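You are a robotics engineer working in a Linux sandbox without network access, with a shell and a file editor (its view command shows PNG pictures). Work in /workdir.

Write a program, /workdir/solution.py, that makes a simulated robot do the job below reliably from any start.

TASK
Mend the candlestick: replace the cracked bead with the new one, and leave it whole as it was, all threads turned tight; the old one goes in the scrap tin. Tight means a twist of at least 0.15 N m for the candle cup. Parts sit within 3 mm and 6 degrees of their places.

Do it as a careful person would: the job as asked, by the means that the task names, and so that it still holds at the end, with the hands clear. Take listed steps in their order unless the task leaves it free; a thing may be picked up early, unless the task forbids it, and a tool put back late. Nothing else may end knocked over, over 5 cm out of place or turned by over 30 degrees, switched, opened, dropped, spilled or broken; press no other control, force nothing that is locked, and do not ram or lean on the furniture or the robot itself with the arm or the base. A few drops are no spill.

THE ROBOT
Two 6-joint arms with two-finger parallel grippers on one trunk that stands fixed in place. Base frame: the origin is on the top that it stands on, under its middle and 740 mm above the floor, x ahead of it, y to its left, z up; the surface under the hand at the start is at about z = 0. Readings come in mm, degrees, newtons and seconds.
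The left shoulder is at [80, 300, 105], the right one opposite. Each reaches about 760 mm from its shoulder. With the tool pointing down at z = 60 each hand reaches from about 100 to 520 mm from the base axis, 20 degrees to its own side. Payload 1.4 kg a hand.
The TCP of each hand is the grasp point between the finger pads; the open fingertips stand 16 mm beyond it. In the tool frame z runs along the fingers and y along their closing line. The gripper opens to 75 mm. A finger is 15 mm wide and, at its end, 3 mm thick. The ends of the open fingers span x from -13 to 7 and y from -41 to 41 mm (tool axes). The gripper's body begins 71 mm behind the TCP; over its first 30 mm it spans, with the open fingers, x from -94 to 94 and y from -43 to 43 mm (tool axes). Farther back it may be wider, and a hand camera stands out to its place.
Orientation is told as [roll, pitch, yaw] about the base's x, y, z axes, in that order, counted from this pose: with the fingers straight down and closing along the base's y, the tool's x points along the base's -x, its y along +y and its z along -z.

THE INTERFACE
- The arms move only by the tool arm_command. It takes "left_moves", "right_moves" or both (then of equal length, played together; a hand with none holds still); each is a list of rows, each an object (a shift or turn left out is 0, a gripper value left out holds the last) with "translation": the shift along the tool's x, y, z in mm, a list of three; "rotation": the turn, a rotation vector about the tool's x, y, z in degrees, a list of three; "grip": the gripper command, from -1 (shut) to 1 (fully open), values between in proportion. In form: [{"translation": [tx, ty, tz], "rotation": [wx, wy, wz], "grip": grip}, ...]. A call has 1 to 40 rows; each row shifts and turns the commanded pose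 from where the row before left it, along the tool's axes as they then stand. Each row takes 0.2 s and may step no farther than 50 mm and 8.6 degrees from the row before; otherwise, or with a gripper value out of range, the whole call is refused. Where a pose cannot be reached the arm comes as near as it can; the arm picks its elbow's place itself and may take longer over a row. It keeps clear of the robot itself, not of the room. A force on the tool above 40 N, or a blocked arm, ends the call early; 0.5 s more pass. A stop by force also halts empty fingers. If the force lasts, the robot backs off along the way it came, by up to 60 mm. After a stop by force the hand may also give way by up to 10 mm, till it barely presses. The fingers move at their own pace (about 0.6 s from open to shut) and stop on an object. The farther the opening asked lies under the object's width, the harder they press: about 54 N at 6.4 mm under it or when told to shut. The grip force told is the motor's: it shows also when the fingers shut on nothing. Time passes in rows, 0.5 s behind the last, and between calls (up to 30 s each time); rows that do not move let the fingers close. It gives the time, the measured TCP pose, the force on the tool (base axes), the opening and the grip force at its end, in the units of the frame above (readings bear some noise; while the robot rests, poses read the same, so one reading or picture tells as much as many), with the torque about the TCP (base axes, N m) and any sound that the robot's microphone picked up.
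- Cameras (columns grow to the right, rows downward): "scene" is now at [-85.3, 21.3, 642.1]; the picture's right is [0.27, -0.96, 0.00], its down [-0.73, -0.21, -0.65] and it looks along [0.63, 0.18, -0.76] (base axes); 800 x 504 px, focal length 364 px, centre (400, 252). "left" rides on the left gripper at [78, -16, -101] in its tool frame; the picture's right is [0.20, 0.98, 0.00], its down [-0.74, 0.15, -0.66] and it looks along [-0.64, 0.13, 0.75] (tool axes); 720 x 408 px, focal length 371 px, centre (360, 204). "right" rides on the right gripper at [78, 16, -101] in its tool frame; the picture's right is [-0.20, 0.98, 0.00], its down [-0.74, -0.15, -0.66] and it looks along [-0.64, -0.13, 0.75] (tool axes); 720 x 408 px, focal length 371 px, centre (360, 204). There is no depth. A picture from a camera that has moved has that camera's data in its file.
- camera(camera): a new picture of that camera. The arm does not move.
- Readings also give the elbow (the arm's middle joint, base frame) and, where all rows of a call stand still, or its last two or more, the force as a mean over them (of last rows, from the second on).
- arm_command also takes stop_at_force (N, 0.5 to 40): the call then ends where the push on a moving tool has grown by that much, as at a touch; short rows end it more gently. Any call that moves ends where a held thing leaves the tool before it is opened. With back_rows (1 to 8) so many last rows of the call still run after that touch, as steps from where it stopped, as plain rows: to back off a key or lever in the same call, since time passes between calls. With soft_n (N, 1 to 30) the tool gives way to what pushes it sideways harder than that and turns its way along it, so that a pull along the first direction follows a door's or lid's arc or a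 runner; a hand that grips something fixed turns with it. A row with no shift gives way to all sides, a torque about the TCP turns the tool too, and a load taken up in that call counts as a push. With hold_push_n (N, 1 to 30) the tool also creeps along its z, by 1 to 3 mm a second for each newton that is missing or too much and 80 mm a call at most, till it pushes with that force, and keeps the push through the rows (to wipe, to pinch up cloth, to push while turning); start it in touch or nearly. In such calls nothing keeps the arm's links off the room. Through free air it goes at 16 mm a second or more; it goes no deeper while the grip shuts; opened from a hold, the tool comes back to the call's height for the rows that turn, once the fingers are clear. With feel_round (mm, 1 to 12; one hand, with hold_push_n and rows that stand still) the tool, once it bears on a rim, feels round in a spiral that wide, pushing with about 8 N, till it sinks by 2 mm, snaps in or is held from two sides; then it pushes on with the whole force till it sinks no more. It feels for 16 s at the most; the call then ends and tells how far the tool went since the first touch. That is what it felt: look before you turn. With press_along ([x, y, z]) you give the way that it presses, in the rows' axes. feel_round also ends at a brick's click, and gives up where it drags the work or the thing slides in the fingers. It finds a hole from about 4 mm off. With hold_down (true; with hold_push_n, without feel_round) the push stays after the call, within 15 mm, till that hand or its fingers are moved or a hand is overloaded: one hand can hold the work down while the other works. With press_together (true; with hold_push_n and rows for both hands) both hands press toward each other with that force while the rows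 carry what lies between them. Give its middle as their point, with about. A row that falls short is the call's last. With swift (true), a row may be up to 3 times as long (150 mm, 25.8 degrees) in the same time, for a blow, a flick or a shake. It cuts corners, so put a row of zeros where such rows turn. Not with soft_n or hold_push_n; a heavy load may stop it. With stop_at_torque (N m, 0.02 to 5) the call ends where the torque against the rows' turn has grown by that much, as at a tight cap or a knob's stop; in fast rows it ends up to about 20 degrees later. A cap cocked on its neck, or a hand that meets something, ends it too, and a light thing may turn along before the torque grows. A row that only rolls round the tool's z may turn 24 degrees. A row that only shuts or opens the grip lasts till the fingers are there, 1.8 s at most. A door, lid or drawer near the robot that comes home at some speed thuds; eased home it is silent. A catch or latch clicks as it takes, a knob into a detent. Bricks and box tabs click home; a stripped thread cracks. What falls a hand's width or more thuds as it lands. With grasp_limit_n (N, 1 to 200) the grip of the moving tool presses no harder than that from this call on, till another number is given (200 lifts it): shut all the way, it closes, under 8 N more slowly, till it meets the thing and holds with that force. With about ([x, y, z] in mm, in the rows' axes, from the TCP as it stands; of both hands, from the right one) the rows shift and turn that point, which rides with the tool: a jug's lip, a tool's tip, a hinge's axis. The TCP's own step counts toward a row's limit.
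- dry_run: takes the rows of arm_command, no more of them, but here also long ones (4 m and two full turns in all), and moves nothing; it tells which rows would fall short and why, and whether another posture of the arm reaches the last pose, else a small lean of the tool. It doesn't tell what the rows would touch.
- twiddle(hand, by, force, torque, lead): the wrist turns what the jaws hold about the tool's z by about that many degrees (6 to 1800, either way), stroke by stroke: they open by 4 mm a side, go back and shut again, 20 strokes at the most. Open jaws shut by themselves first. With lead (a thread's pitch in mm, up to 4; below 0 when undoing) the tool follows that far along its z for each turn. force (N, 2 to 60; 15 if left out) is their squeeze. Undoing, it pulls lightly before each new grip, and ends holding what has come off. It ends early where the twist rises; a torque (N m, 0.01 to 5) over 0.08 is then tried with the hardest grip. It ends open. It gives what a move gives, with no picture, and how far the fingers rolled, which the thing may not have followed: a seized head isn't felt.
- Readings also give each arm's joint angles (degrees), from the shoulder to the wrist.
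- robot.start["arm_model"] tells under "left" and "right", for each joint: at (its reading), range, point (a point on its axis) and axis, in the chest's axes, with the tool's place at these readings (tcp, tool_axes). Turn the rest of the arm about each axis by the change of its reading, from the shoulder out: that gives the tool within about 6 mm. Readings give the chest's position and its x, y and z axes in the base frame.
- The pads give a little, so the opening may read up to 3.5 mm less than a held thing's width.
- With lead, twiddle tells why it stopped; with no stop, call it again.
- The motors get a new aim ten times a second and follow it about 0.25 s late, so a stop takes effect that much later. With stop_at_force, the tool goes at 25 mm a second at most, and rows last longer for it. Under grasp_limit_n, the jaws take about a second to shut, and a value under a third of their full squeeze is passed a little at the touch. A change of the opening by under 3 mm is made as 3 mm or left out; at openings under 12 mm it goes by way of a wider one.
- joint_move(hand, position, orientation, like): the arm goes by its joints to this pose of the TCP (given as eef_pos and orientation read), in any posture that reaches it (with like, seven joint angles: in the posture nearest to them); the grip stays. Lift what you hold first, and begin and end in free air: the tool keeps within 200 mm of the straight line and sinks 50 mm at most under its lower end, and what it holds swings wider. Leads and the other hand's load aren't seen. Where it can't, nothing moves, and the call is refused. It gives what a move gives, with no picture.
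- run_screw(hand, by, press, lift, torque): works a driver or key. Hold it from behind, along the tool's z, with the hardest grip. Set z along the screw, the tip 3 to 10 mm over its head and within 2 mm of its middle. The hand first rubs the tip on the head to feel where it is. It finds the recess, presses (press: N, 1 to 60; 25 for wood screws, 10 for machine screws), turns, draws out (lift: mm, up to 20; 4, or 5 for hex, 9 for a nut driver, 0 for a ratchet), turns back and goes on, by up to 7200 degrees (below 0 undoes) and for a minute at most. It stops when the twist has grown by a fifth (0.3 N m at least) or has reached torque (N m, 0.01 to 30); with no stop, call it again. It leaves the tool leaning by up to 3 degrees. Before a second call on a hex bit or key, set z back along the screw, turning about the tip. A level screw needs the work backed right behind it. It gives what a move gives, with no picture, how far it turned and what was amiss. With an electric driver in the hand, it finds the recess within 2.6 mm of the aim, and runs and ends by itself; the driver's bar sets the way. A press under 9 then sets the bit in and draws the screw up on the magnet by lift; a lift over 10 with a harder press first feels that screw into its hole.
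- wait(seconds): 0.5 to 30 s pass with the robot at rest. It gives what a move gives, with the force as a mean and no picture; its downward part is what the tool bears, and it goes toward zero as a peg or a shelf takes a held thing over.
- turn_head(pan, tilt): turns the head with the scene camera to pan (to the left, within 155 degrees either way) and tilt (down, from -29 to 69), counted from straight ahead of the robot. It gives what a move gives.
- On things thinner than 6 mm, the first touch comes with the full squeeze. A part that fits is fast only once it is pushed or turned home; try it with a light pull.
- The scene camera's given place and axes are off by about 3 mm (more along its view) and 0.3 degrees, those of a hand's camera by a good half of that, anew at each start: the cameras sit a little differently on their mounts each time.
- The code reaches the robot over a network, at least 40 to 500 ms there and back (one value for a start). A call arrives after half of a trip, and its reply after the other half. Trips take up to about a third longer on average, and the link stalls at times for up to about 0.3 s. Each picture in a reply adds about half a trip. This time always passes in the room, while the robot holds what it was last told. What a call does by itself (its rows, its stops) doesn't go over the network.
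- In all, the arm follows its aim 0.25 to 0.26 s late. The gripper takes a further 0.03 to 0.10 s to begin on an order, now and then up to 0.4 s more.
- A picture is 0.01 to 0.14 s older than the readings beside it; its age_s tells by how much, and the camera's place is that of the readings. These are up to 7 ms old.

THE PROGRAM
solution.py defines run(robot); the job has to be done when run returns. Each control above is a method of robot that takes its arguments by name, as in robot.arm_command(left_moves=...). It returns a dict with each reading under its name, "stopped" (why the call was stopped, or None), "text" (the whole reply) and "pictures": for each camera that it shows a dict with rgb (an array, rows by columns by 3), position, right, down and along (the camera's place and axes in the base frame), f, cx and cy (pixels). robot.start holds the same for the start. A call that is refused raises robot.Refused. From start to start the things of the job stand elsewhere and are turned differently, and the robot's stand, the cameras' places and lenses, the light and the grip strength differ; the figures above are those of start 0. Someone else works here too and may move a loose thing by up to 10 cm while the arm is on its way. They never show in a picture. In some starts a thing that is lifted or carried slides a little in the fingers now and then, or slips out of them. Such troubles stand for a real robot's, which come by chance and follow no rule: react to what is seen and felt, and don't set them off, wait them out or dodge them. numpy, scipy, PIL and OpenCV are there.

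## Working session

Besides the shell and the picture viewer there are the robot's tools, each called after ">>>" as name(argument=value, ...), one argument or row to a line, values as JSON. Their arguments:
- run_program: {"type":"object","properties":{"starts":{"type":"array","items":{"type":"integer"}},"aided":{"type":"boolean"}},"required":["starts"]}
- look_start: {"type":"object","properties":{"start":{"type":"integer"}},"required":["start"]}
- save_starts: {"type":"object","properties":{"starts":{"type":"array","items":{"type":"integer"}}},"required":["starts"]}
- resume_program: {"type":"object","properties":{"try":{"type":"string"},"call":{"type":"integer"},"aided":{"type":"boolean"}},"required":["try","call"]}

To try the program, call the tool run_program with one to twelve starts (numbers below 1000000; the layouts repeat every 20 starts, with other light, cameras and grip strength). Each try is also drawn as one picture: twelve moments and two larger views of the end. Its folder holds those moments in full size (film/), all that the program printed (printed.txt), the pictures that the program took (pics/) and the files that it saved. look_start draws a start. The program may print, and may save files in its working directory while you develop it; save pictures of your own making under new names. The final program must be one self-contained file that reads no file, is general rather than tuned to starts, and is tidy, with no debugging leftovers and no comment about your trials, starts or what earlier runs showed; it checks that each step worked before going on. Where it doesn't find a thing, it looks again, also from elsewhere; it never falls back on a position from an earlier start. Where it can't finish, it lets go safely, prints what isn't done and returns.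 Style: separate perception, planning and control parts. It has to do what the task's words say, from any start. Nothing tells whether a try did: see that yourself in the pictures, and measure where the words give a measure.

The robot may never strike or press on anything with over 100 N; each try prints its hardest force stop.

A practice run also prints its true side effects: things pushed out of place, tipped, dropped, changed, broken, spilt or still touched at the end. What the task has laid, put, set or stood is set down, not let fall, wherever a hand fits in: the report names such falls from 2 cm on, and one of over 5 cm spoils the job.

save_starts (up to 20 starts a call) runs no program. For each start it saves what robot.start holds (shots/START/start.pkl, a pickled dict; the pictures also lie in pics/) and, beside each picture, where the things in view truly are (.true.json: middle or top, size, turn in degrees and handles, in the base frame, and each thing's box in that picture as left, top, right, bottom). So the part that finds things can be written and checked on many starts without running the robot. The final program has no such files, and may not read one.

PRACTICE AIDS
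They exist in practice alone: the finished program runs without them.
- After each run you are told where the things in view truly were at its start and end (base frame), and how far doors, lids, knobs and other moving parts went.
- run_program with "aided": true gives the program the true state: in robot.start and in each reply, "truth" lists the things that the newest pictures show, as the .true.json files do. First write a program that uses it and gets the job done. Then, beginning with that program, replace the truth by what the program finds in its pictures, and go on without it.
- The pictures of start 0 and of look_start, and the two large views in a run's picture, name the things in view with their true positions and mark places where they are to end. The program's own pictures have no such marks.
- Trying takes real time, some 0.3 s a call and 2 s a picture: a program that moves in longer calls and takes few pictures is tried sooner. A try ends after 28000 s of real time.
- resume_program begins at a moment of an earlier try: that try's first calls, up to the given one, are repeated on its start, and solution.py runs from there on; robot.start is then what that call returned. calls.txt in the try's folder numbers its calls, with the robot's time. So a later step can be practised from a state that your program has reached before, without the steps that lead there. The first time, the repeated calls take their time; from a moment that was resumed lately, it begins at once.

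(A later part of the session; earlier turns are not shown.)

>>> run_program(
  starts=[45,47,48,49,51,52],
  aided=true,
)

```text
start 45: the program ran to its end; ended at 1450 s after 717 calls; force stops 0; side effects: none; picture: runs/046_start45/film.png
truly, at the start (base frame, mm): candlestick foot middle [313.0, 192.0, 85.0], turned -106.0 degrees; new bead middle [313.0, 305.0, 22.0], turned -107.0 degrees; silver collar middle [313.0, 192.0, 70.0], turned -106.0 degrees; silver baluster middle [313.0, 192.0, 96.0], turned -106.0 degrees; silver collar middle [313.0, 192.0, 122.0], turned -106.0 degrees; drip pan middle [313.0, 192.0, 155.0], turned -106.0 degrees; candle cup middle [313.0, 192.0, 180.0], turned -106.0 degrees; cracked bead middle [313.0, 192.0, 50.0], turned -106.0 degrees; stick tin top [259.0, -103.0, 4.0], turned -100.0 degrees; black bead pad middle [313.0, 305.0, 4.0], turned -107.0 degrees; candlestick leaflet middle [540.0, 163.0, 133.0], turned -82.0 degrees; scrap tin middle [259.0, -103.0, 14.0], turned -100.0 degrees
truly, at the end (base frame, mm): candlestick foot middle [317.0, 190.0, 85.0], turned -103.0 degrees; new bead middle [317.0, 190.0, 50.0], turned -8.0 degrees; silver collar middle [317.0, 190.0, 70.0], turned -98.0 degrees; silver baluster middle [317.0, 190.0, 96.0], turned -108.0 degrees; silver collar middle [317.0, 190.0, 122.0], turned -159.0 degrees; jasper bead middle [317.0, 190.0, 138.0], turned -41.0 degrees; drip pan middle [317.0, 190.0, 155.0], turned -117.0 degrees; candle cup middle [317.0, 190.0, 180.0], turned -165.0 degrees; cracked bead middle [260.0, -98.0, 21.0], turned -115.0 degrees; stick tin top [259.0, -103.0, 4.0], turned -100.0 degrees; black bead pad middle [313.0,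 305.0, 4.0], turned -107.0 degrees; scrap tin middle [259.0, -103.0, 14.0], turned -100.0 degrees; candlestick leaflet middle [540.0, 163.0, 133.0], turned -82.0 degrees
186 DROP red bead [317. 225. 196.] [([437.0, 506.0, 10.0], 0)]
186 Trouble: dropped.
316 DROP new bead [290. 267. 160.] [([188.0, 369.0, 14.0], 180)]
316 Trouble: dropped.
467 DROP upper collar [339. 124. 179.] [([316.0, 190.0, 70.0], 0), ([361.0, 123.0, 6.0], 0)]
467 Trouble: dropped.
705 CUP -0.21 -62.0 from -3.0
717 The candlestick is mended, and the cracked bead is in the scrap tin.
717 END 717 1449.5 151 cpu 103

start 47: the program ran to its end; ended at 1499 s after 724 calls; force stops 0; side effects: none; picture: runs/046_start47/film.png
truly, at the start (base frame, mm): candlestick foot middle [318.0, 116.0, 85.0], turned -124.0 degrees; new bead middle [332.0, 298.0, 22.0], turned -101.0 degrees; silver collar middle [318.0, 116.0, 70.0], turned -124.0 degrees; silver baluster middle [318.0, 116.0, 96.0], turned -124.0 degrees; silver collar middle [318.0, 116.0, 122.0], turned -124.0 degrees; drip pan middle [318.0, 116.0, 155.0], turned -124.0 degrees; candle cup middle [318.0, 116.0, 180.0], turned -124.0 degrees; cracked bead middle [318.0, 116.0, 50.0], turned -124.0 degrees; stick tin top [263.0, -79.0, 4.0], turned -75.0 degrees; black bead pad middle [332.0, 298.0, 4.0], turned -101.0 degrees; candlestick leaflet middle [562.0, 90.0, 133.0], turned -86.0 degrees; scrap tin middle [263.0, -79.0, 14.0], turned -75.0 degrees
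truly, at the end (base frame, mm): candlestick foot middle [317.0, 113.0, 85.0], turned -122.0 degrees; new bead middle [317.0, 113.0, 50.0], turned -52.0 degrees; silver collar middle [318.0, 113.0, 70.0], turned -117.0 degrees; silver baluster middle [318.0, 113.0, 96.0], turned 38.0 degrees; silver collar middle [318.0, 113.0, 122.0], turned -123.0 degrees; drip pan middle [318.0, 114.0, 155.0], turned 85.0 degrees; candle cup middle [381.0, 395.0, 19.0], turned -79.0 degrees; cracked bead middle [259.0, -78.0, 21.0], turned -115.0 degrees; stick tin top [263.0, -79.0, 4.0], turned -75.0 degrees; black bead pad middle [332.0, 298.0, 4.0], turned -101.0 degrees; scrap tin middle [263.0, -79.0, 14.0], turned -75.0 degrees
204 SLIP ['silver collar'] [311.5, 114.1, 162.4] [([318.0, 118.0, 70.0], 0), ([318.0, 118.0, 122.0], 0)]
204 Trouble: stopped in row 5 (left hand): the held thing left the tool.
263 SLIP ['silver collar'] [309.3, 116.4, 161.3] [([317.0, 118.0, 70.0], 0), ([303.0, 509.0, 6.0], 0)]
263 Trouble: stopped in row 18 (left hand): the held thing left the tool.
331 DROP new bead [310. 126. 249.] [([529.0, 397.0, 15.0], 171)]
331 Trouble: dropped.
421 DROP baluster [232. 537.  83.] [([215.0, 533.0, 14.0], 84)]
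421 Trouble: dropped.
527 DROP red bead [319. 123. 210.] [([408.0, 68.0, 12.0], 137)]
527 Trouble: dropped.
609 SLIP ['drip pan'] [361.0, 270.8, 161.5] [([370.0, 226.0, 11.0], 170)]
609 Trouble: stopped in row 9 (left hand): the held thing left the tool.
647 Trouble: the candlestick is not where it was.
670 Trouble: the candlestick is not where it was.
677 Trouble: the hands have no room at the candlestick.
682 Trouble: the hands have no room at the candlestick.
687 Trouble: the hands have no room at the candlestick.
692 Trouble: the hands have no room at the candlestick.
697 Trouble: the hands have no room at the candlestick.
702 Trouble: the hands have no room at the candlestick.
707 Trouble: the hands have no room at the candlestick.
712 Trouble: the hands have no room at the candlestick.
724 Not done: the candle cup is not on the rod; the candle cup has not been turned tight.
724 END 724 1499.2 175 cpu 138

start 48: the program ran to its end; ended at 1947 s after 809 calls; force stops 0; side effects: none; picture: runs/046_start48/film.png
truly, at the start (base frame, mm): candlestick foot middle [206.0, 147.0, 85.0], turned -117.0 degrees; new bead middle [332.0, 226.0, 22.0], turned -84.0 degrees; silver collar middle [206.0, 147.0, 70.0], turned -117.0 degrees; silver baluster middle [206.0, 147.0, 96.0], turned -117.0 degrees; silver collar middle [206.0, 147.0, 122.0], turned -117.0 degrees; drip pan middle [206.0, 147.0, 155.0], turned -117.0 degrees; candle cup middle [206.0, 147.0, 180.0], turned -117.0 degrees; cracked bead middle [206.0, 147.0, 50.0], turned -117.0 degrees; stick tin top [313.0, -186.0, 4.0], turned -104.0 degrees; black bead pad middle [332.0, 226.0, 4.0], turned -84.0 degrees; scrap tin middle [313.0, -186.0, 14.0], turned -104.0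 degrees; candlestick leaflet middle [603.0, 23.0, 133.0], turned -89.0 degrees
truly, at the end (base frame, mm): candlestick foot middle [206.0, 146.0, 85.0], turned -117.0 degrees; new bead middle [206.0, 146.0, 50.0], turned -34.0 degrees; silver collar middle [207.0, 146.0, 70.0], turned -134.0 degrees; silver baluster middle [206.0, 146.0, 96.0], turned -120.0 degrees; silver collar middle [206.0, 146.0, 122.0], turned -120.0 degrees; drip pan middle [206.0, 146.0, 155.0], turned -3.0 degrees; candle cup middle [186.0, 218.0, 16.0], turned -82.0 degrees; cracked bead middle [309.0, -188.0, 21.0], turned -159.0 degrees; stick tin top [313.0, -185.0, 4.0], turned -104.0 degrees; black bead pad middle [332.0, 226.0, 4.0], turned -84.0 degrees; scrap tin middle [313.0, -185.0, 14.0], turned -104.0 degrees
146 DROP candle cup [300. 226. 241.] [([186.0, 218.0, 16.0], 84)]
146 Trouble: dropped.
158 Trouble: the candle cup is not where it was.
169 Trouble: the candle cup is not where it was.
238 Trouble: the candle cup is not where it was.
258 Trouble: the candle cup is not where it was.
359 Trouble: the hands have no room at the candle cup.
372 DROP drip pan [271. 159. 191.] [([304.0, 149.0, 7.0], 0)]
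372 Trouble: dropped.
384 Trouble: the drip pan is not where it was.
534 DROP new bead [323. 225.  89.] [([332.0, 220.0, 22.0], 0)]
534 Trouble: dropped.
744 Trouble: the hands have no room at the candle cup.
747 Trouble: the candle cup is not where it was.
759 Trouble: the candle cup is not where it was.
770 Trouble: the candle cup is not where it was.
783 Trouble: the candle cup is not where it was.
803 Trouble: the hands have no room at the candle cup.
809 Trouble: the hands have no room at the candle cup.
809 Not done: the candle cup is not on the rod; the candle cup has not been turned tight.
809 END 809 1947.3 238 cpu 386

start 49: the program ran to its end; ended at 1564 s after 646 calls; force stops 0; side effects: none; picture: runs/046_start49/film.png
truly, at the start (base frame, mm): candlestick foot middle [168.0, 94.0, 85.0], turned -119.0 degrees; new bead middle [294.0, 138.0, 22.0], turned -79.0 degrees; silver collar middle [168.0, 94.0, 70.0], turned -119.0 degrees; silver baluster middle [168.0, 94.0, 96.0], turned -119.0 degrees; silver collar middle [168.0, 94.0, 122.0], turned -119.0 degrees; drip pan middle [168.0, 94.0, 155.0], turned -119.0 degrees; candle cup middle [168.0, 94.0, 180.0], turned -119.0 degrees; cracked bead middle [168.0, 94.0, 50.0], turned -119.0 degrees; stick tin top [332.0, -237.0, 4.0], turned -96.0 degrees; scrap tin middle [332.0, -237.0, 14.0], turned -96.0 degrees; black bead pad middle [294.0, 138.0, 4.0], turned -79.0 degrees; candlestick leaflet middle [564.0, -68.0, 133.0], turned -75.0 degrees
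truly, at the end (base frame, mm): candlestick foot middle [167.0, 93.0, 85.0], turned -118.0 degrees; new bead middle [167.0, 93.0, 50.0], turned -95.0 degrees; silver collar middle [168.0, 93.0, 70.0], turned -56.0 degrees; silver baluster middle [167.0, 92.0, 96.0], turned -129.0 degrees; silver collar middle [261.0, 115.0, 14.0], turned -63.0 degrees; jasper bead middle [361.0, -31.0, 10.0], turned -70.0 degrees; drip pan middle [378.0, 253.0, 7.0], turned -50.0 degrees; candle cup middle [119.0, 284.0, 15.0], turned -143.0 degrees; cracked bead middle [318.0, -238.0, 18.0], turned 178.0 degrees; stick tin top [332.0, -237.0, 4.0], turned -96.0 degrees; scrap tin middle [332.0, -237.0, 14.0], turned -96.0 degrees; black bead pad middle [293.0, 137.0, 4.0], turned -80.0 degrees
157 DROP candle cup [329. 196. 181.] [([119.0, 284.0, 15.0], 85)]
157 Trouble: dropped.
170 Trouble: the hands have no room at the candle cup.
224 DROP upper collar [188.  97. 201.] [([168.0, 95.0, 70.0], 0), ([264.0, 122.0, 14.0], 180)]
224 Trouble: dropped.
246 Trouble: the upper collar is not where it was.
314 Trouble: the jaws missed the upper collar.
421 Trouble: the lower collar is not where it was.
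442 Trouble: the hands have no room at the lower collar.
449 Trouble: the hands have no room at the lower collar.
456 Trouble: the hands have no room at the lower collar.
462 Trouble: the lower collar is not where it was.
548 Trouble: the upper collar is not where it was.
599 Trouble: the jaws missed the upper collar.
613 Trouble: the hands have no room at the upper collar.
624 Trouble: the hands have no room at the upper collar.
635 Trouble: the hands have no room at the upper collar.
646 Trouble: the hands have no room at the upper collar.
646 Not done: the upper collar is not on the rod; the red bead is not on the rod; the drip pan is not on the rod; the candle cup is not on the rod; the candle cup has not been turned tight.
646 END 646 1563.6 182 cpu 193

start 51: the program ran to its end; ended at 1905 s after 719 calls; force stops 0; side effects: none; picture: runs/046_start51/film.png
truly, at the start (base frame, mm): candlestick foot middle [202.0, 73.0, 85.0], turned -68.0 degrees; new bead middle [275.0, 310.0, 22.0], turned -90.0 degrees; silver collar middle [202.0, 73.0, 70.0], turned -68.0 degrees; silver baluster middle [202.0, 73.0, 96.0], turned -68.0 degrees; silver collar middle [202.0, 73.0, 122.0], turned -68.0 degrees; drip pan middle [202.0, 73.0, 155.0], turned -68.0 degrees; candle cup middle [202.0, 73.0, 180.0], turned -68.0 degrees; cracked bead middle [202.0, 73.0, 50.0], turned -68.0 degrees; stick tin top [323.0, -113.0, 4.0], turned -98.0 degrees; black bead pad middle [275.0, 310.0, 4.0], turned -90.0 degrees; candlestick leaflet middle [534.0, 188.0, 133.0], turned -82.0 degrees; scrap tin middle [323.0, -113.0, 14.0], turned -98.0 degrees
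truly, at the end (base frame, mm): 
206 DROP upper collar [261. 114. 185.] [([202.0, 73.0, 70.0], 0), ([270.0, 111.0, 6.0], 0)]
206 Trouble: dropped.
283    >> MOVED candle cup [336.0, 180.0, 19.0] [363.0, 212.0, 19.0] 0
285 DROP baluster [227.  99. 218.] [([371.0, 97.0, 13.0], 84)]
285 Trouble: dropped.
329 Trouble: the baluster is not where it was.
525 DROP lower collar [235. 106. 189.] [([270.0, 123.0, 14.0], 90), ([303.0, 522.0, 6.0], 0)]
525 Trouble: dropped.
579 Trouble: the jaws missed the lower collar.
595 Trouble: the lower collar is not where it was.
683 Trouble: the left hand has no clear way.
706 Trouble: the left hand has no clear way.
706 Trouble: the left hand has no clear way.
706 Trouble: the left hand has no clear way.
706 Trouble: the left hand has no clear way.
706 Trouble: the left hand has no clear way.
706 Trouble: the left hand has no clear way.
706 Trouble: the left hand has no clear way.
706 Trouble: the left hand has no clear way.
706 Trouble: the left hand has no clear way.
719 Not done: the lower collar is not on the rod; the baluster is not on the rod; the upper collar is not on the rod; the red bead is not on the rod; the drip pan is not on the rod; the candle cup is not on the rod; the candle cup has not been turned tight.
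719 END 719 1905.3 185 cpu 380

start 52: the program ran to its end; ended at 1749 s after 784 calls; force stops 0; side effects: none; picture: runs/046_start52/film.png
truly, at the start (base frame, mm): candlestick foot middle [235.0, 59.0, 85.0], turned -77.0 degrees; new bead middle [205.0, 332.0, 22.0], turned -91.0 degrees; silver collar middle [235.0, 59.0, 70.0], turned -77.0 degrees; silver baluster middle [235.0, 59.0, 96.0], turned -77.0 degrees; silver collar middle [235.0, 59.0, 122.0], turned -77.0 degrees; drip pan middle [235.0, 59.0, 155.0], turned -77.0 degrees; candle cup middle [235.0, 59.0, 180.0], turned -77.0 degrees; cracked bead middle [235.0, 59.0, 50.0], turned -77.0 degrees; stick tin top [223.0, -110.0, 4.0], turned -93.0 degrees; black bead pad middle [205.0, 332.0, 4.0], turned -91.0 degrees; candlestick leaflet middle [495.0, 72.0, 133.0], turned -94.0 degrees; scrap tin middle [223.0, -110.0, 14.0], turned -93.0 degrees
truly, at the end (base frame, mm): candlestick foot middle [234.0, 59.0, 85.0], turned -76.0 degrees; new bead middle [235.0, 59.0, 50.0], turned -97.0 degrees; silver collar middle [235.0, 58.0, 70.0], turned 0.0 degrees; silver baluster middle [235.0, 58.0, 96.0], turned 92.0 degrees; silver collar middle [235.0, 58.0, 122.0], turned -75.0 degrees; jasper bead middle [235.0, 58.0, 138.0], turned -77.0 degrees; drip pan middle [235.0, 58.0, 155.0], turned -44.0 degrees; candle cup middle [234.0, 59.0, 180.0], turned -134.0 degrees; cracked bead middle [221.0, -109.0, 21.0], turned -84.0 degrees; stick tin top [223.0, -110.0, 4.0], turned -93.0 degrees; black bead pad middle [205.0, 332.0, 4.0], turned -91.0 degrees; scrap tin middle [223.0, -110.0, 14.0], turned -93.0 degrees
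186 DROP red bead [370. 434.  74.] [([387.0, 434.0, 10.0], 0)]
186 Trouble: dropped.
245 DROP baluster [334. 192. 188.] [([388.0, 193.0, 14.0], 84)]
245 Trouble: dropped.
292 DROP lower collar [416. 258. 139.] [([284.0, 257.0, 6.0], 0), ([398.0, 458.0, 6.0], 0)]
292 Trouble: dropped.
775 CUP -0.18 -58.0 from 1.0
784 The candlestick is mended, and the cracked bead is in the scrap tin.
784 END 784 1748.0 152 cpu 151
```

```bash
cd /workdir/runs/046_start47; awk '/^\[6[3-9][0-9] /{p=1} p' log.txt | cut -c1-190 | head -90
```

```text
[631 1243s] thread_on left drip pan
   find_rod #[147] 0.48 at [314.9 113.5   0.2] d [-0.1 -0.1 -0.2] | candlestick foot err [-2.1  0.5  0.2] t0 y-122.0
   find_rod #[148] 0.46 at [315.  113.6  -0.1] d [ 0.   0.  -0.6] | candlestick foot err [-2.   0.6 -0.1] t0 y-122.0
   find_in_jaws #[148] 0.18 at [313.8 113.2 177.3] d [ 0.4 -0.3 -2.1] | drip pan err [-1.2  2.2 -8.9] t173 y85.0
   find_in_jaws #[147] 0.14 at [314.8 115.  178.3] d [1.1 1.8 1. ] | drip pan err [-0.1  4.  -7.9] t173 y85.0
   offset [-0.7  0.6  7.4] ('true', ([-2., -2.]), np.float64(16.25), 173) hold [ 0.5  1.1 10.4]
[638 1257s] _feel_for_hole left  drip pan
   feel [-4.4  1.9 -9.2] goal [-0.  0.] [2.1, -0.8, 3.3] (([-4. ,  1. ,  0.2]), 173, 0)
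   passes 0 [-4.   2.4 -9.2]
   find_rod #[149] 0.61 at [315.  113.9   0.1] d [ 0.   0.  -0.4] | candlestick foot err [-2.   0.9  0.1] t0 y-122.0
   find_rod #[150] 0.53 at [315.  113.9  -0.4] d [ 0.   0.  -0.9] | candlestick foot err [-2.   0.9 -0.4] t0 y-122.0
   find_in_jaws #[150] 0.23 at [316.1 113.7 159.8] d [ 0.2 -0.1 -1.2] | drip pan err [-0.9  2.7 -9.4] t173 y85.0
   find_in_jaws #[149] 0.15 at [317.4 116.  161.8] d [1.3 2.3 2. ] | drip pan err [ 0.4  5.  -7.4] t173 y85.0
   offset [ 1.8  0.9 -9.8] ('true', ([ 0., -2.]), np.float64(-0.75), 173) hold [ 0.8  2.4 10.7]
   confirm_stick #[151] 0.20 at [314.8 113.3  -1.1] d [-0.1 -0.2 -1.6] | candlestick foot err [-2.2  0.3 -1.1] t0 y-122.0
Trouble: the candlestick is not where it was.
[647 1271s] recover
   locate_stick #[152, 153] 0.28 at [313.8 112.8   1.3] d [-1.2 -0.7  1.3] | candlestick foot err [-3.2 -0.2  1.3] t0 y-122.0
[652 1285s] take_from_table candle cup
   lying candle cup tilt 0 h 0 (1.1s) #[154, 155] 0.52 at [384.7 -35.8  -2.3] d [ 1.8 -1.2 -1.4] | candle cup err [-4.3 -0.8 -2.5] t0 y-126.0
   confirm_part #[156] 0.39 at [384.5 -36.4  -1.7] d [-0.3 -0.6  0.6] | candle cup err [-4.5 -1.4 -1.9] t0 y-126.0
   width -1.2999999999999972
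[664 1310s] thread_on left candle cup
   find_rod #[157] 0.12 at [314.6 113.3  -0.5] d [ 0.1  0.1 -1.9] | candlestick foot err [-2.4  0.3 -0.5] t0 y-122.0
   find_rod #[158] 0.21 at [314.5 113.1  -0.5] d [ 0.   0.  -1.9] | candlestick foot err [-2.5  0.1 -0.5] t0 y-122.0
Trouble: the candlestick is not where it was.
[670 1323s] recover
   locate_stick #[159, 160] 0.32 at [315.1 113.3  -0.8] d [ 1.3  0.5 -0.8] | candlestick foot err [-1.9  0.3 -0.8] t0 y-122.0
[677 1345s] thread_on left candle cup
Trouble: the hands have no room at the candlestick.
[677 1345s] recover
   locate_stick #[161, 162] 0.32 at [314.8 113.3  -0.7] d [-0.3  0.  -0.7] | candlestick foot err [-2.2  0.3 -0.7] t0 y-122.0
[682 1364s] thread_on left candle cup
Trouble: the hands have no room at the candlestick.
[682 1364s] recover
   locate_stick #[163, 164] 0.32 at [314.3 113.3   0.3] d [-0.5  0.   0.3] | candlestick foot err [-2.7  0.3  0.3] t0 y-122.0
[687 1382s] thread_on left candle cup
Trouble: the hands have no room at the candlestick.
[687 1382s] recover
   locate_stick #[165, 166] 0.32 at [314.6 113.3  -0.3] d [ 0.3  0.  -0.3] | candlestick foot err [-2.4  0.3 -0.3] t0 y-122.0
[692 1400s] thread_on left candle cup
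Trouble: the hands have no room at the candlestick.
[692 1400s] recover
   locate_stick #[167, 168] 0.31 at [314.8 113.7  -0.8] d [ 0.2  0.3 -0.8] | candlestick foot err [-2.2  0.7 -0.8] t0 y-122.0
[697 1419s] thread_on left candle cup
Trouble: the hands have no room at the candlestick.
[697 1419s] recover
   locate_stick #[169, 170] 0.32 at [315.1 113.3  -0.7] d [ 0.3 -0.3 -0.7] | candlestick foot err [-1.9  0.3 -0.7] t0 y-122.0
[702 1437s] thread_on left candle cup
Trouble: the hands have no room at the candlestick.
[702 1437s] recover
   locate_stick #[171, 172] 0.32 at [314.6 113.5  -0.3] d [-0.5  0.2 -0.3] | candlestick foot err [-2.4  0.5 -0.3] t0 y-122.0
[707 1456s] thread_on left candle cup
Trouble: the hands have no room at the candlestick.
[707 1456s] recover
   locate_stick #[173, 174] 0.32 at [314.9 113.3  -0.3] d [ 0.3 -0.2 -0.3] | candlestick foot err [-2.1  0.3 -0.3] t0 y-122.0
[712 1474s] thread_on left candle cup
Trouble: the hands have no room at the candlestick.
[712 1474s] give_up
[712 1474s] park left candle cup
   confirm_part #[175] 0.41 at [376.5 394.3  -2.1] d [ 0.9 -2.2 -2.1] | candle cup err [-4.5 -0.7 -2.4] t0 y-79.0
Not done: the candle cup is not on the rod; the candle cup has not been turned tight.
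END 724 1499.2 175 cpu 138
```

```bash
cd /workdir/runs/046_start47; awk '/^\[609 /{p=1} /^\[631 /{p=0} p' log.txt | cut -c1-190 | head -90; cat ../../dev/t45.py; grep -n "SLIP" -B12 log.txt | cut -c1-170 | head -60
```

```text
[609 1187s] recover
   locate_stick #[139, 140] 0.36 at [314.1 112.7   1. ] d [-0.5 -0.2  1. ] | candlestick foot err [-2.9 -0.3  1. ] t0 y-122.0
[614 1200s] find drip pan
[614 1200s] finds_on_rod drip pan
   locate_stick #[141, 142] 0.37 at [314.9 112.5   0.5] d [ 0.8 -0.2  0.5] | candlestick foot err [-2.1 -0.5  0.5] t0 y-122.0
   -> False
[618 1206s] find_on_table drip pan 
   changed 27 143 [([258., -80.]), ([348., 225.]), ([371., -35.]), ([401., -37.]), ([306., 288.]), ([307., 167.]), ([291., -35.]), ([323.,  67.]), ([292.,  66.]), ([256., 105.]), ([481., 633
   lying drip pan tilt 0 h 0 (1.4s) #[144, 145] 0.31 at [366.8 224.3 -11.4] d [ 18.6  -0.3 -16.6] | drip pan err [ -3.2  -1.7 -15.6] t169 y77.0
   lying drip pan tilt 180 h 0 (0.7s) #[144, 145] 0.28 at [366.9 224.5  15.2] d [-11.4  -0.2   9.9] | drip pan err [-3.1 -1.5 -2.6] t169 y77.0
   lying drip pan tilt 10 h -85 (1.0s) #[144, 145] 0.48 at [364.2 228.1  -3.4] d [  1.  -22.6  -8.6] | drip pan err [-5.7  0.9 -7.7] t169 y77.0
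   lying drip pan tilt 70 h 150 (1.0s) #[144, 145] 0.17 at [322.5 255.2  40.7] d [-10.7   4.5  35.4] | drip pan err [-53.   32.3  32. ] t169 y77.0
   lying drip pan tilt 30 h 20 (1.1s) #[144, 145] 0.21 at [336.4 222.5   0.8] d [18.2 -2.1 -4.5] | drip pan err [-30.4  -2.3  -4.4] t169 y77.0
   lying drip pan tilt 15 h 145 (1.1s) #[144, 145] 0.00 at [299.9 207.1  51.4] d [-33.4   8.4  46.2] | drip pan err [-71.6 -17.9  46.9] t169 y77.0
   lying drip pan tilt 0 h 0 (0.8s) #[144, 145] 0.31 at [367.1 224.1 -11.7] d [  3.9  25.5 -17. ] | drip pan err [ -2.9  -1.9 -16. ] t169 y77.0
   lying drip pan tilt 0 h 0 (1.0s) #[144, 145] 0.37 at [363.6 225.5  -0.5] d [-0.7 -1.4  3. ] | drip pan err [-6.4 -0.5 -4.8] t169 y77.0
   lying candle cup tilt 89 h -80 (0.7s) #[144, 145] 0.00 at [362.6 237.7 -12.4] d [-1.7 10.8  3.1] | drip pan err [ -4.1  -6.7 -23.1] t169 y77.0
   confirm_part #[146] 0.47 at [364.8 228.9  -3.2] d [0.6 0.8 0.1] | drip pan err [-5.1  1.7 -7.6] t169 y77.0
   width -1.2000000000000028
from rec import *
run=sys.argv[1]; ns=list(map(int,sys.argv[2:])); REC,files=load(run); ims=[]
for n in ns:
    fs=[f for f in REC['fits'] if f['views'][0][0]==n]
    e=edges_of(files,fs[-1]['views'][0])
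    last={f['who']:f for f in fs}
    ims.append(overlay(e,[(f['profile'],f['pose'],(255,255,0) if 'jaws' in w else (0,255,255)) for w,f in last.items()],(apply(fs[-1]['pose'],[0,0,fs[-1]['profile'][-1,1]-15]),130,130),3))
cv2.imwrite('/tmp/o.png',np.vstack([np.hstack((ims+[ims[0]*0]*4)[i:i+4]) for i in range(0,len(ims),4)])[...,::-1])
36-   width -1.2000000000000028
37-[165 338s] park left drip pan
38-   confirm_part #[35] 0.60 at [350.4 422.3  -2.1] d [ 0.4 -0.8 -2.1] | drip pan err [-4.6 -0.7 -2.4] t0 y-63.0
39-[177 356s] take_from_rod
40-   confirm_stick #[36] 0.39 at [316.8 117.2  -1. ] d [-0.4 -0.8  0.5] | candlestick foot err [-1.2 -0.8 -1. ] t0 y-123.0
41-   width -0.1999999999999993
42-[184 370s] park left red bead
43-   confirm_part #[37] 0.60 at [447.9 416.9  -3.8] d [ 0.6 -1.5 -3.8] | jasper bead err [-4.1 -0.1 -3.8] t0 y-70.0
44-[195 386s] take_from_rod
45-   confirm_stick #[38] 0.40 at [316.7 117.   -1. ] d [-0.1 -0.1  0. ] | candlestick foot err [-1.3 -1.  -1. ] t0 y-123.0
46-   width -1.0
47-   !! 204 398.5 stopped in row 5 (left hand): the held thing left the tool None twist -0.01 w 17.5 0.0 yaw -32.9
48:SLIP ['silver collar'] [311.5, 114.1, 162.4] [([318.0, 118.0, 70.0], 0), ([318.0, 118.0, 122.0], 0)]
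--
58-   width -1.0
59-[227 439s] park left upper collar
60-   confirm_part #[44] 0.49 at [297.6 506.8  -1.4] d [-0.2  0.2 -1.4] | silver collar err [-5.4 -2.2 -1.4] t0 y-46.0
61-[236 454s] take_from_rod
62-   confirm_stick #[45] 0.38 at [314.3 118.3   0.5] d [0.  0.  0.4] | candlestick foot err [-3.7  0.3  0.5] t0 y-123.0
63-   width -1.6999999999999993
64-[243 471s] park left baluster
65-   confirm_part #[46] 0.39 at [229.5 547.7   0.2] d [ 1.7 -1.   0.2] | silver baluster err [-4.5 -1.3  0.2] t0 y-31.0
66-[252 486s] take_from_rod
67-   confirm_stick #[47] 0.39 at [313.9 117.6   0.8] d [-0.4 -0.6  0.2] | candlestick foot err [-4.1 -0.4  0.8] t0 y-123.0
68-   width -1.0
69-   !! 263 504.0 stopped in row 18 (left hand): the held thing left the tool None twist -0.01 w 16.7 0.0 yaw -33.1
70:SLIP ['silver collar'] [309.3, 116.4, 161.3] [([317.0, 118.0, 70.0], 0), ([303.0, 509.0, 6.0], 0)]
--
265-   find_rod #[133] 0.46 at [314.8 113.1  -0.3] d [ 0.   0.  -1.2] | candlestick foot err [-2.2  0.1 -0.3] t0 y-122.0
266-   find_rod #[134] 0.51 at [314.8 113.1  -2.4] d [ 0.   0.  -3.4] | candlestick foot err [-2.2  0.1 -2.4] t0 y-122.0
267-   find_in_jaws #[134] 0.73 at [314.4 113.5 158.1] d [-0.   0.  -1.1] | jasper bead err [-2.6  0.5  0.1] t180 y-157.0
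268-   find_in_jaws #[133] 0.78 at [314.2 113.2 158.2] d [-0.2 -0.3  0.1] | jasper bead err [-2.7  0.2  0.2] t180 y-157.0
269-   offset [-0.5  0.2 -9.6] ('true', ([0., 0.]), np.float64(-12.0), 180) hold [-2.  -0.5  7.6]
270-   confirm_stick #[135] 0.36 at [314.6 112.8  -0.4] d [-0.3 -0.4 -1.4] | candlestick foot err [-2.4 -0.2 -0.4] t0 y-122.0
271-[596 1162s] take_from_table drip pan
272-   lying drip pan tilt 0 h 0 (1.1s) #[136, 137] 0.66 at [350.3 423.3  -3. ] d [-0.1  1.  -0.9] | drip pan err [-4.7  0.3 -3.3] t0 y-63.0
273-   confirm_part #[138] 0.62 at [350.3 423.3  -2.3] d [0.  0.  0.8] | drip pan err [-4.7  0.3 -2.5] t0 y-63.0
274-   width -1.2000000000000028
275-[608 1184s] thread_on left drip pan
276-   !! 609 1187.3 stopped in row 9 (left hand): the held thing left the tool None twist 0.01 w 43.7 74.9 yaw 1.6
277:SLIP ['drip pan'] [361.0, 270.8, 161.5] [([370.0, 226.0, 11.0], 170)]
```

```bash
cd /workdir/runs/046_start48; awk '/^\[146 /{p=1} /^\[26[0-9] /{p=0} p' log.txt | grep -v "lying.* 0\.[01][0-9] at" | cut -c1-180 | head -60; echo; awk '/^\[7[34][0-9] /{p=1} p' log.txt | grep -v "lying.* 0\.[01][0-9] at" | cut -c1-180 | head -50
```

```text
[146 297s] recover
   locate_stick #[33] 0.47 at [201.4 151.2  -0.7] d [ 0.5  2.5 -0.7] | candlestick foot err [-4.6  2.2 -0.7] t0 y-117.0
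[149 305s] find candle cup
[149 305s] finds_on_rod candle cup
   locate_stick #[34] 0.47 at [201.5 151.5  -0.2] d [ 0.2  0.3 -0.2] | candlestick foot err [-4.5  2.5 -0.2] t0 y-117.0
   -> False
[151 307s] find_on_table candle cup 
   changed 26 35 [([186., 217.]), ([ 339., -222.]), ([ 282., -237.]), ([273., 250.]), ([ 353., -153.]), ([  54., -275.]), ([ 280., -192.])]
   lying candle cup tilt 89 h -5 (0.5s) #[36] 0.41 at [157.1 218.1  16. ] d [-29.2   0.9  22.7] | candle cup err [-10.2  -1.5   0.3] t84 y-82.0
   lying candle cup tilt 69 h -155 (0.3s) #[36] 0.20 at [218.7 198.4   8.8] d [  2.4 -18.9  15.6] | candle cup err [ 16.8 -27.   -0.4] t84 y-82.0
   lying candle cup tilt 0 h 0 (0.2s) #[36] 0.21 at [179.5 246.7   1.8] d [-21.9   3.5   8.5] | candle cup err [-6.5 28.7  4.5] t84 y-82.0
   lying candle cup tilt 94 h -5 (0.3s) #[36] 0.45 at [156.6 226.2  19.6] d [-14.7 -17.1  26.3] | candle cup err [-10.7   6.5   2.3] t84 y-82.0
   lying candle cup tilt 94 h -5 (0.3s) #[36] 0.45 at [156.5 226.2  19.2] d [ 0.2  9.  25.9] | candle cup err [-10.9   6.6   1.9] t84 y-82.0
   lying candle cup tilt 94 h -5 (0.3s) #[36] 0.45 at [156.8 226.1  19.6] d [-14.5  34.8  26.3] | candle cup err [-10.6   6.4   2.2] t84 y-82.0
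   lying candle cup tilt 79 h 145 (0.3s) #[36] 0.27 at [228.9 167.1  12.7] d [ 27.5 -24.2  19.4] | cracked bead err [  7.8  28.6 -33.7] t0 y-117.0
   lying candle cup tilt 94 h -5 (0.5s) #[36] 0.45 at [156.6 226.4  19.2] d [-18.7   1.9  19.7] | candle cup err [-10.8   6.8   1.9] t84 y-82.0
   confirm_part #[37] 0.23 at [158.4 221.1  19.6] d [ 1.8 -5.1  0. ] | candle cup err [-9.   1.4  2.3] t84 y-82.0
Trouble: the candle cup is not where it was.
[158 335s] recover
   locate_stick #[38] 0.46 at [201.9 151.2  -0.5] d [ 0.3 -0.3 -0.5] | candlestick foot err [-4.1  2.2 -0.5] t0 y-117.0
[161 344s] find candle cup
[161 344s] finds_on_rod candle cup
   locate_stick #[39] 0.47 at [201.7 151.   -0.3] d [-0.2 -0.2 -0.3] | candlestick foot err [-4.3  2.  -0.3] t0 y-117.0
   -> False
[163 345s] find_on_table candle cup 
   lying candle cup tilt 89 h -140 (0.5s) #[40] 0.31 at [248.4 219.7  18.7] d [ 23.7 -13.5  25.5] | candle cup err [ 48.  -10.4   3.1] t84 y-82.0
   lying candle cup tilt 79 h 5 (0.3s) #[40] 0.43 at [159.8 217.1  12.8] d [-34.8 -16.   19.5] | candle cup err [-7.9  0.7  0.3] t84 y-82.0
   lying candle cup tilt 89 h -140 (0.3s) #[40] 0.31 at [248.4 219.7  18.7] d [38.7 12.5 25.5] | candle cup err [ 48.  -10.4   3.1] t84 y-82.0
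   lying candle cup tilt 89 h -140 (0.3s) #[40] 0.31 at [248.2 219.8  18.7] d [ 8.6 12.6 25.5] | candle cup err [ 47.9 -10.2   3.1] t84 y-82.0
   lying candle cup tilt 89 h -140 (0.4s) #[40] 0.31 at [248.4 219.6  18.7] d [14.4 12.  18.4] | candle cup err [ 48.1 -10.4   3.1] t84 y-82.0
   confirm_part #[41] 0.07 at [244.9 224.6  18.7] d [-3.4  4.9  0. ] | candle cup err [44.6 -5.4  3.1] t84 y-82.0
Trouble: the candle cup is not where it was.
[169 367s] recover
   locate_stick #[42] 0.47 at [202.  151.4  -0.7] d [ 0.3  0.3 -0.7] | candlestick foot err [-4.   2.4 -0.7] t0 y-117.0
[172 376s] find candle cup
[172 376s] finds_on_rod candle cup
   locate_stick #[43] 0.48 at [201.4 151.2  -0.5] d [-0.7 -0.2 -0.5] | candlestick foot err [-4.6  2.2 -0.5] t0 y-117.0
   -> False
[174 378s] find_on_table candle cup 
   lying candle cup tilt 79 h 5 (0.6s) #[44, 45] 0.23 at [276.5 229.   19.9] d [-2.6  1.2 26.7] | new bead err [-44.2   4.6   1.5] t0 y-78.0
   changed 26 46 [([186., 217.]), ([ 269., -230.]), ([ 339., -222.]), ([281., 252.]), ([ 284., -141.]), ([ 116., -318.]), ([ 349., -172.]), ([  54., -273.])]
   lying candle cup tilt 94 h -5 (0.6s) #[47] 0.44 at [156.8 226.4  19.1] d [-29.5   9.2  25.9] | candle cup err [-10.5   6.8   1.8] t84 y-82.0
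   lying candle cup tilt 0 h 0 (0.3s) #[47] 0.20 at [179.5 248.1   1.4] d [-21.8   4.9   8.2] | candle cup err [-6.5 30.1  4.2] t84 y-82.0
   lying candle cup tilt 94 h -5 (0.5s) #[47] 0.43 at [156.8 226.5  19.1] d [-14.5 -16.7  25.9] | candle cup err [-10.6   6.9   1.8] t84 y-82.0
   lying candle cup tilt 94 h -5 (0.5s) #[47] 0.44 at [156.6 226.6  19.5] d [ 0.3  9.4 26.3] | candle cup err [-10.8   6.9   2.2] t84 y-82.0
   lying candle cup tilt 94 h -5 (0.5s) #[47] 0.44 at [156.6 226.5  19.5] d [-14.7  35.3  26.3] | candle cup err [-10.7   6.9   2.2] t84 y-82.0
   lying candle cup tilt 79 h 145 (0.5s) #[47] 0.27 at [228.9 167.8  13. ] d [ 27.5 -23.4  19.8] | cracked bead err [  7.8  29.3 -33.4] t0 y-117.0
   changed 27 52 [([184., 214.]), ([419., 288.]), ([469., 285.]), ([423., 206.]), ([531., 281.]), ([ 274., -238.]), ([ 350., -179.]), ([273., 248.]), ([ 279., -181.]), ([ 294., -13
   changed 28 57 [([186., 217.]), ([ 461., -308.]), ([ 623., -238.]), ([ 234., -219.]), ([ 407., -219.]), ([ 281., -140.]), ([ 335., -233.]), ([ 356., -158.]), ([ 541., -233.]), ([
   lying candle cup tilt 94 h 155 (0.6s) #[60] 0.20 at [ 638.9 -197.1   19.9] d [ 0.8 14.7 26.7] | candlestick leaflet err [  19.  -212.2 -114.4] t0 y-89.0
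   lying candle cup tilt 94 h 155 (0.6s) #[60] 0.20 at [ 637.8 -197.3   20.1] d [29.7 14.5 26.9] | candlestick leaflet err [  17.8 -212.4 -114.2] t0 y-89.0
   lying candle cup tilt 94 h 155 (0.6s) #[60] 0.20 at [ 639.7 -196.1   19.5] d [46.6 41.7 26.2] | candlestick leaflet err [  19.8 -211.2 -114.8] t0 y-89.0
   lying candle cup tilt 94 h 45 (0.8s) #[67] 0.25 at [193.7 168.4  19.2] d [-15.4   9.8  26. ] | candle cup err [ 20.9 -36.4   1.9] t84 y-82.0
   lying candle cup tilt 94 h 45 (0.6s) #[67] 0.25 at [194.1 168.4  19.6] d [-45.    9.8  26.4] | candle cup err [ 21.3 -36.4   2.3] t84 y-82.0
   lying candle cup tilt 84 h 35 (0.6s) #[67] 0.28 at [190.8 175.6  13.6] d [-33.2  -8.9  20.3] | candle cup err [ 20.1 -31.7  -0.5] t84 y-82.0
   lying candle cup tilt 84 h 35 (0.7s) #[67] 0.28 at [191.1 175.5  14. ] d [-3.  -9.1 20.7] | candle cup err [ 20.4 -31.8  -0.1] t84 y-82.0
   lying candle cup tilt 89 h 5 (0.6s) #[67] 0.24 at [148.9 150.5  16.8] d [-30.1  -8.1  23.6] | cracked bead err [-38.4   3.2 -32.9] t0 y-117.0
   lying candle cup tilt 79 h -5 (0.6s) #[67] 0.24 at [149.3 154.5  13.1] d [-44.7  21.9  19.8] | cracked bead err [-38.3   3.9 -33.3] t0 y-117.0
   lying candle cup tilt 94 h 45 (0.6s) #[67] 0.25 at [194.2 168.2  19.2] d [-29.8  35.6  26. ] | candle cup err [ 21.5 -36.6   1.9] t84 y-82.0
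   lying candle cup tilt 79 h 95 (0.9s) #[68, 69] 0.25 at [295.9 182.5  12.4] d [-8.2 -2.1 19.2] | new bead err [-44.7 -25.2  -6. ] t0 y-78.0

[733 1728s] _feel_for_hole left  drip pan
   feel [-1.9  0.6 -7.2] goal [-0.  0.] [0.3, -1.5, 1.9] (([-1. ,  1. , -6.8]), 2, 0)
   passes 0 [-2.1  0.4 -7.2]
   find_rod #[208] 0.46 at [198.7 147.6   3.2] d [0.  0.  2.1] | candlestick foot err [-7.3  1.6  3.2] t0 y-117.0
   find_rod #[209] 0.46 at [198.7 147.6   2.6] d [0.  0.  1.5] | candlestick foot err [-7.3  1.6  2.6] t0 y-117.0
   find_in_jaws #[209] 0.35 at [199.4 148.2 161.1] d [ 0.5 -0.3  1.6] | drip pan err [-6.6  2.3  2.8] t0 y-3.0
   find_in_jaws #[208] 0.46 at [199.3 148.  161.1] d [-0.1 -0.2  0. ] | drip pan err [-6.7  2.   2.8] t0 y-3.0
   offset [  0.7   0.5 -11.6] ('true', ([0., 0.]), np.float64(-11.75), 0) hold [ 1.2 -0.9 10.6]
   confirm_stick #[210] 0.32 at [198.8 148.4   0.9] d [ 0.1  0.1 -0.2] | candlestick foot err [-7.2  2.4  0.9] t0 y-117.0
[742 1743s] take_from_table candle cup
   lying candle cup tilt 84 h -25 (0.6s) #[211] 0.61 at [ 98.8 332.7  14.3] d [-12.1   5.2  13.9] | candle cup err [-70.3 106.8   0.2] t84 y-82.0
Trouble: the hands have no room at the candle cup.
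[744 1748s] recover
   locate_stick #[212] 0.47 at [201.3 148.4  -0.5] d [ 2.5  0.  -0.5] | candlestick foot err [-4.7  2.4 -0.5] t0 y-117.0
[746 1753s] take_from_table candle cup
   lying candle cup tilt 69 h -75 (0.5s) #[213] 0.25 at [135.9 358.7  12.1] d [20.1 33.9 14.6] | candle cup err [-45.6 123.8   2.8] t84 y-82.0
Trouble: the candle cup is not where it was.
[747 1753s] recover
   locate_stick #[214] 0.48 at [201.3 148.5   0.2] d [0.  0.2 0.2] | candlestick foot err [-4.7  2.5  0.2] t0 y-117.0
[750 1764s] find candle cup
[750 1764s] finds_on_rod candle cup
   locate_stick #[215] 0.47 at [201.5 148.5  -0.3] d [ 0.2  0.  -0.3] | candlestick foot err [-4.5  2.5 -0.3] t0 y-117.0
   -> False
[752 1766s] find_on_table candle cup 
   changed 26 216 [([ 304., -192.]), ([186., 217.]), ([306., 254.]), ([ 114., -315.]), ([ 21., 307.]), ([  56., -274.])]
   lying candle cup tilt 84 h 0 (0.8s) #[217] 0.38 at [157.1 215.3  13.9] d [-29.3  -1.9  20.7] | candle cup err [-10.3  -2.7  -0.1] t84 y-82.0
   lying candle cup tilt 84 h -10 (0.6s) #[217] 0.22 at [194.4 220.2  13.6] d [-22.    3.   20.3] | candle cup err [26.7 -1.  -0.5] t84 y-82.0
   lying candle cup tilt 94 h -5 (0.6s) #[217] 0.43 at [156.2 223.   16.8] d [-45.1 -20.2  23.5] | candle cup err [-11.2   3.3  -0.5] t84 y-82.0
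   lying candle cup tilt 84 h 0 (0.6s) #[217] 0.38 at [157.1 215.4  13.9] d [-14.3 -27.8  20.7] | candle cup err [-10.3  -2.6  -0.1] t84 y-82.0
   lying candle cup tilt 94 h -10 (0.6s) #[217] 0.42 at [156.8 227.6  19.2] d [ 0.5 10.4 25.9] | candle cup err [-10.8   6.4   1.8] t84 y-82.0
   lying candle cup tilt 84 h 0 (0.6s) #[217] 0.38 at [157.1 215.4  13.9] d [-14.3  24.2  20.7] | candle cup err [-10.3  -2.6  -0.1] t84 y-82.0
   lying candle cup tilt 79 h 145 (0.6s) #[217] 0.28 at [227.7 167.8  16.7] d [ 26.4 -23.4  23.4] | new bead err [  6.7  32.4 -29.7] t0 y-34.0
   lying candle cup tilt 94 h -5 (0.8s) #[217] 0.43 at [156.7 226.3  19.6] d [-18.2   5.   22.9] | candle cup err [-10.7   6.7   2.2] t84 y-82.0
   confirm_part #[218] 0.20 at [151.9 225.1  16.8] d [-4.3  2.2  0. ] | candle cup err [-15.4   5.5  -0.5] t84 y-82.0
Trouble: the candle cup is not where it was.
[759 1797s] recover
   locate_stick #[219] 0.48 at [201.5 148.5  -0.2] d [ 0.   0.  -0.2] | candlestick foot err [-4.5  2.5 -0.2] t0 y-117.0
[762 1806s] find candle cup
[762 1806s] finds_on_rod candle cup
   locate_stick #[220] 0.47 at [201.1 148.4   0.2] d [-0.3 -0.2  0.2] | candlestick foot err [-4.9  2.4  0.2] t0 y-117.0
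   -> False
[764 1808s] find_on_table candle cup 
   lying candle cup tilt 89 h -140 (0.5s) #[221] 0.31 at [246.5 218.5  18.1] d [ 21.8 -11.1  24.8] | candle cup err [ 46.2 -11.5   2.4] t84 y-82.0
   lying candle cup tilt 79 h 5 (0.3s) #[221] 0.44 at [160.2 216.9  12.8] d [-34.5 -12.8  19.5] | candle cup err [-7.5  0.5  0.3] t84 y-82.0
   lying candle cup tilt 89 h -140 (0.3s) #[221] 0.32 at [246.7 218.5  18.1] d [37.  14.9 24.8] | candle cup err [ 46.3 -11.5   2.4] t84 y-82.0
   lying candle cup tilt 89 h -140 (0.3s) #[221] 0.32 at [246.7 218.4  18.1] d [ 7.  14.8 24.8] | candle cup err [ 46.3 -11.6   2.4] t84 y-82.0
   lying candle cup tilt 89 h -140 (0.5s) #[221] 0.32 at [246.7 218.5  18.1] d [14.4 12.  18.4] | candle cup err [ 46.3 -11.5   2.4] t84 y-82.0
   confirm_part #[222] 0.08 at [251.5 215.6  18.1] d [ 4.9 -2.9  0. ] | candle cup err [ 51.2 -14.5   2.4] t84 y-82.0
Trouble: the candle cup is not where it was.
[770 1829s] recover
```

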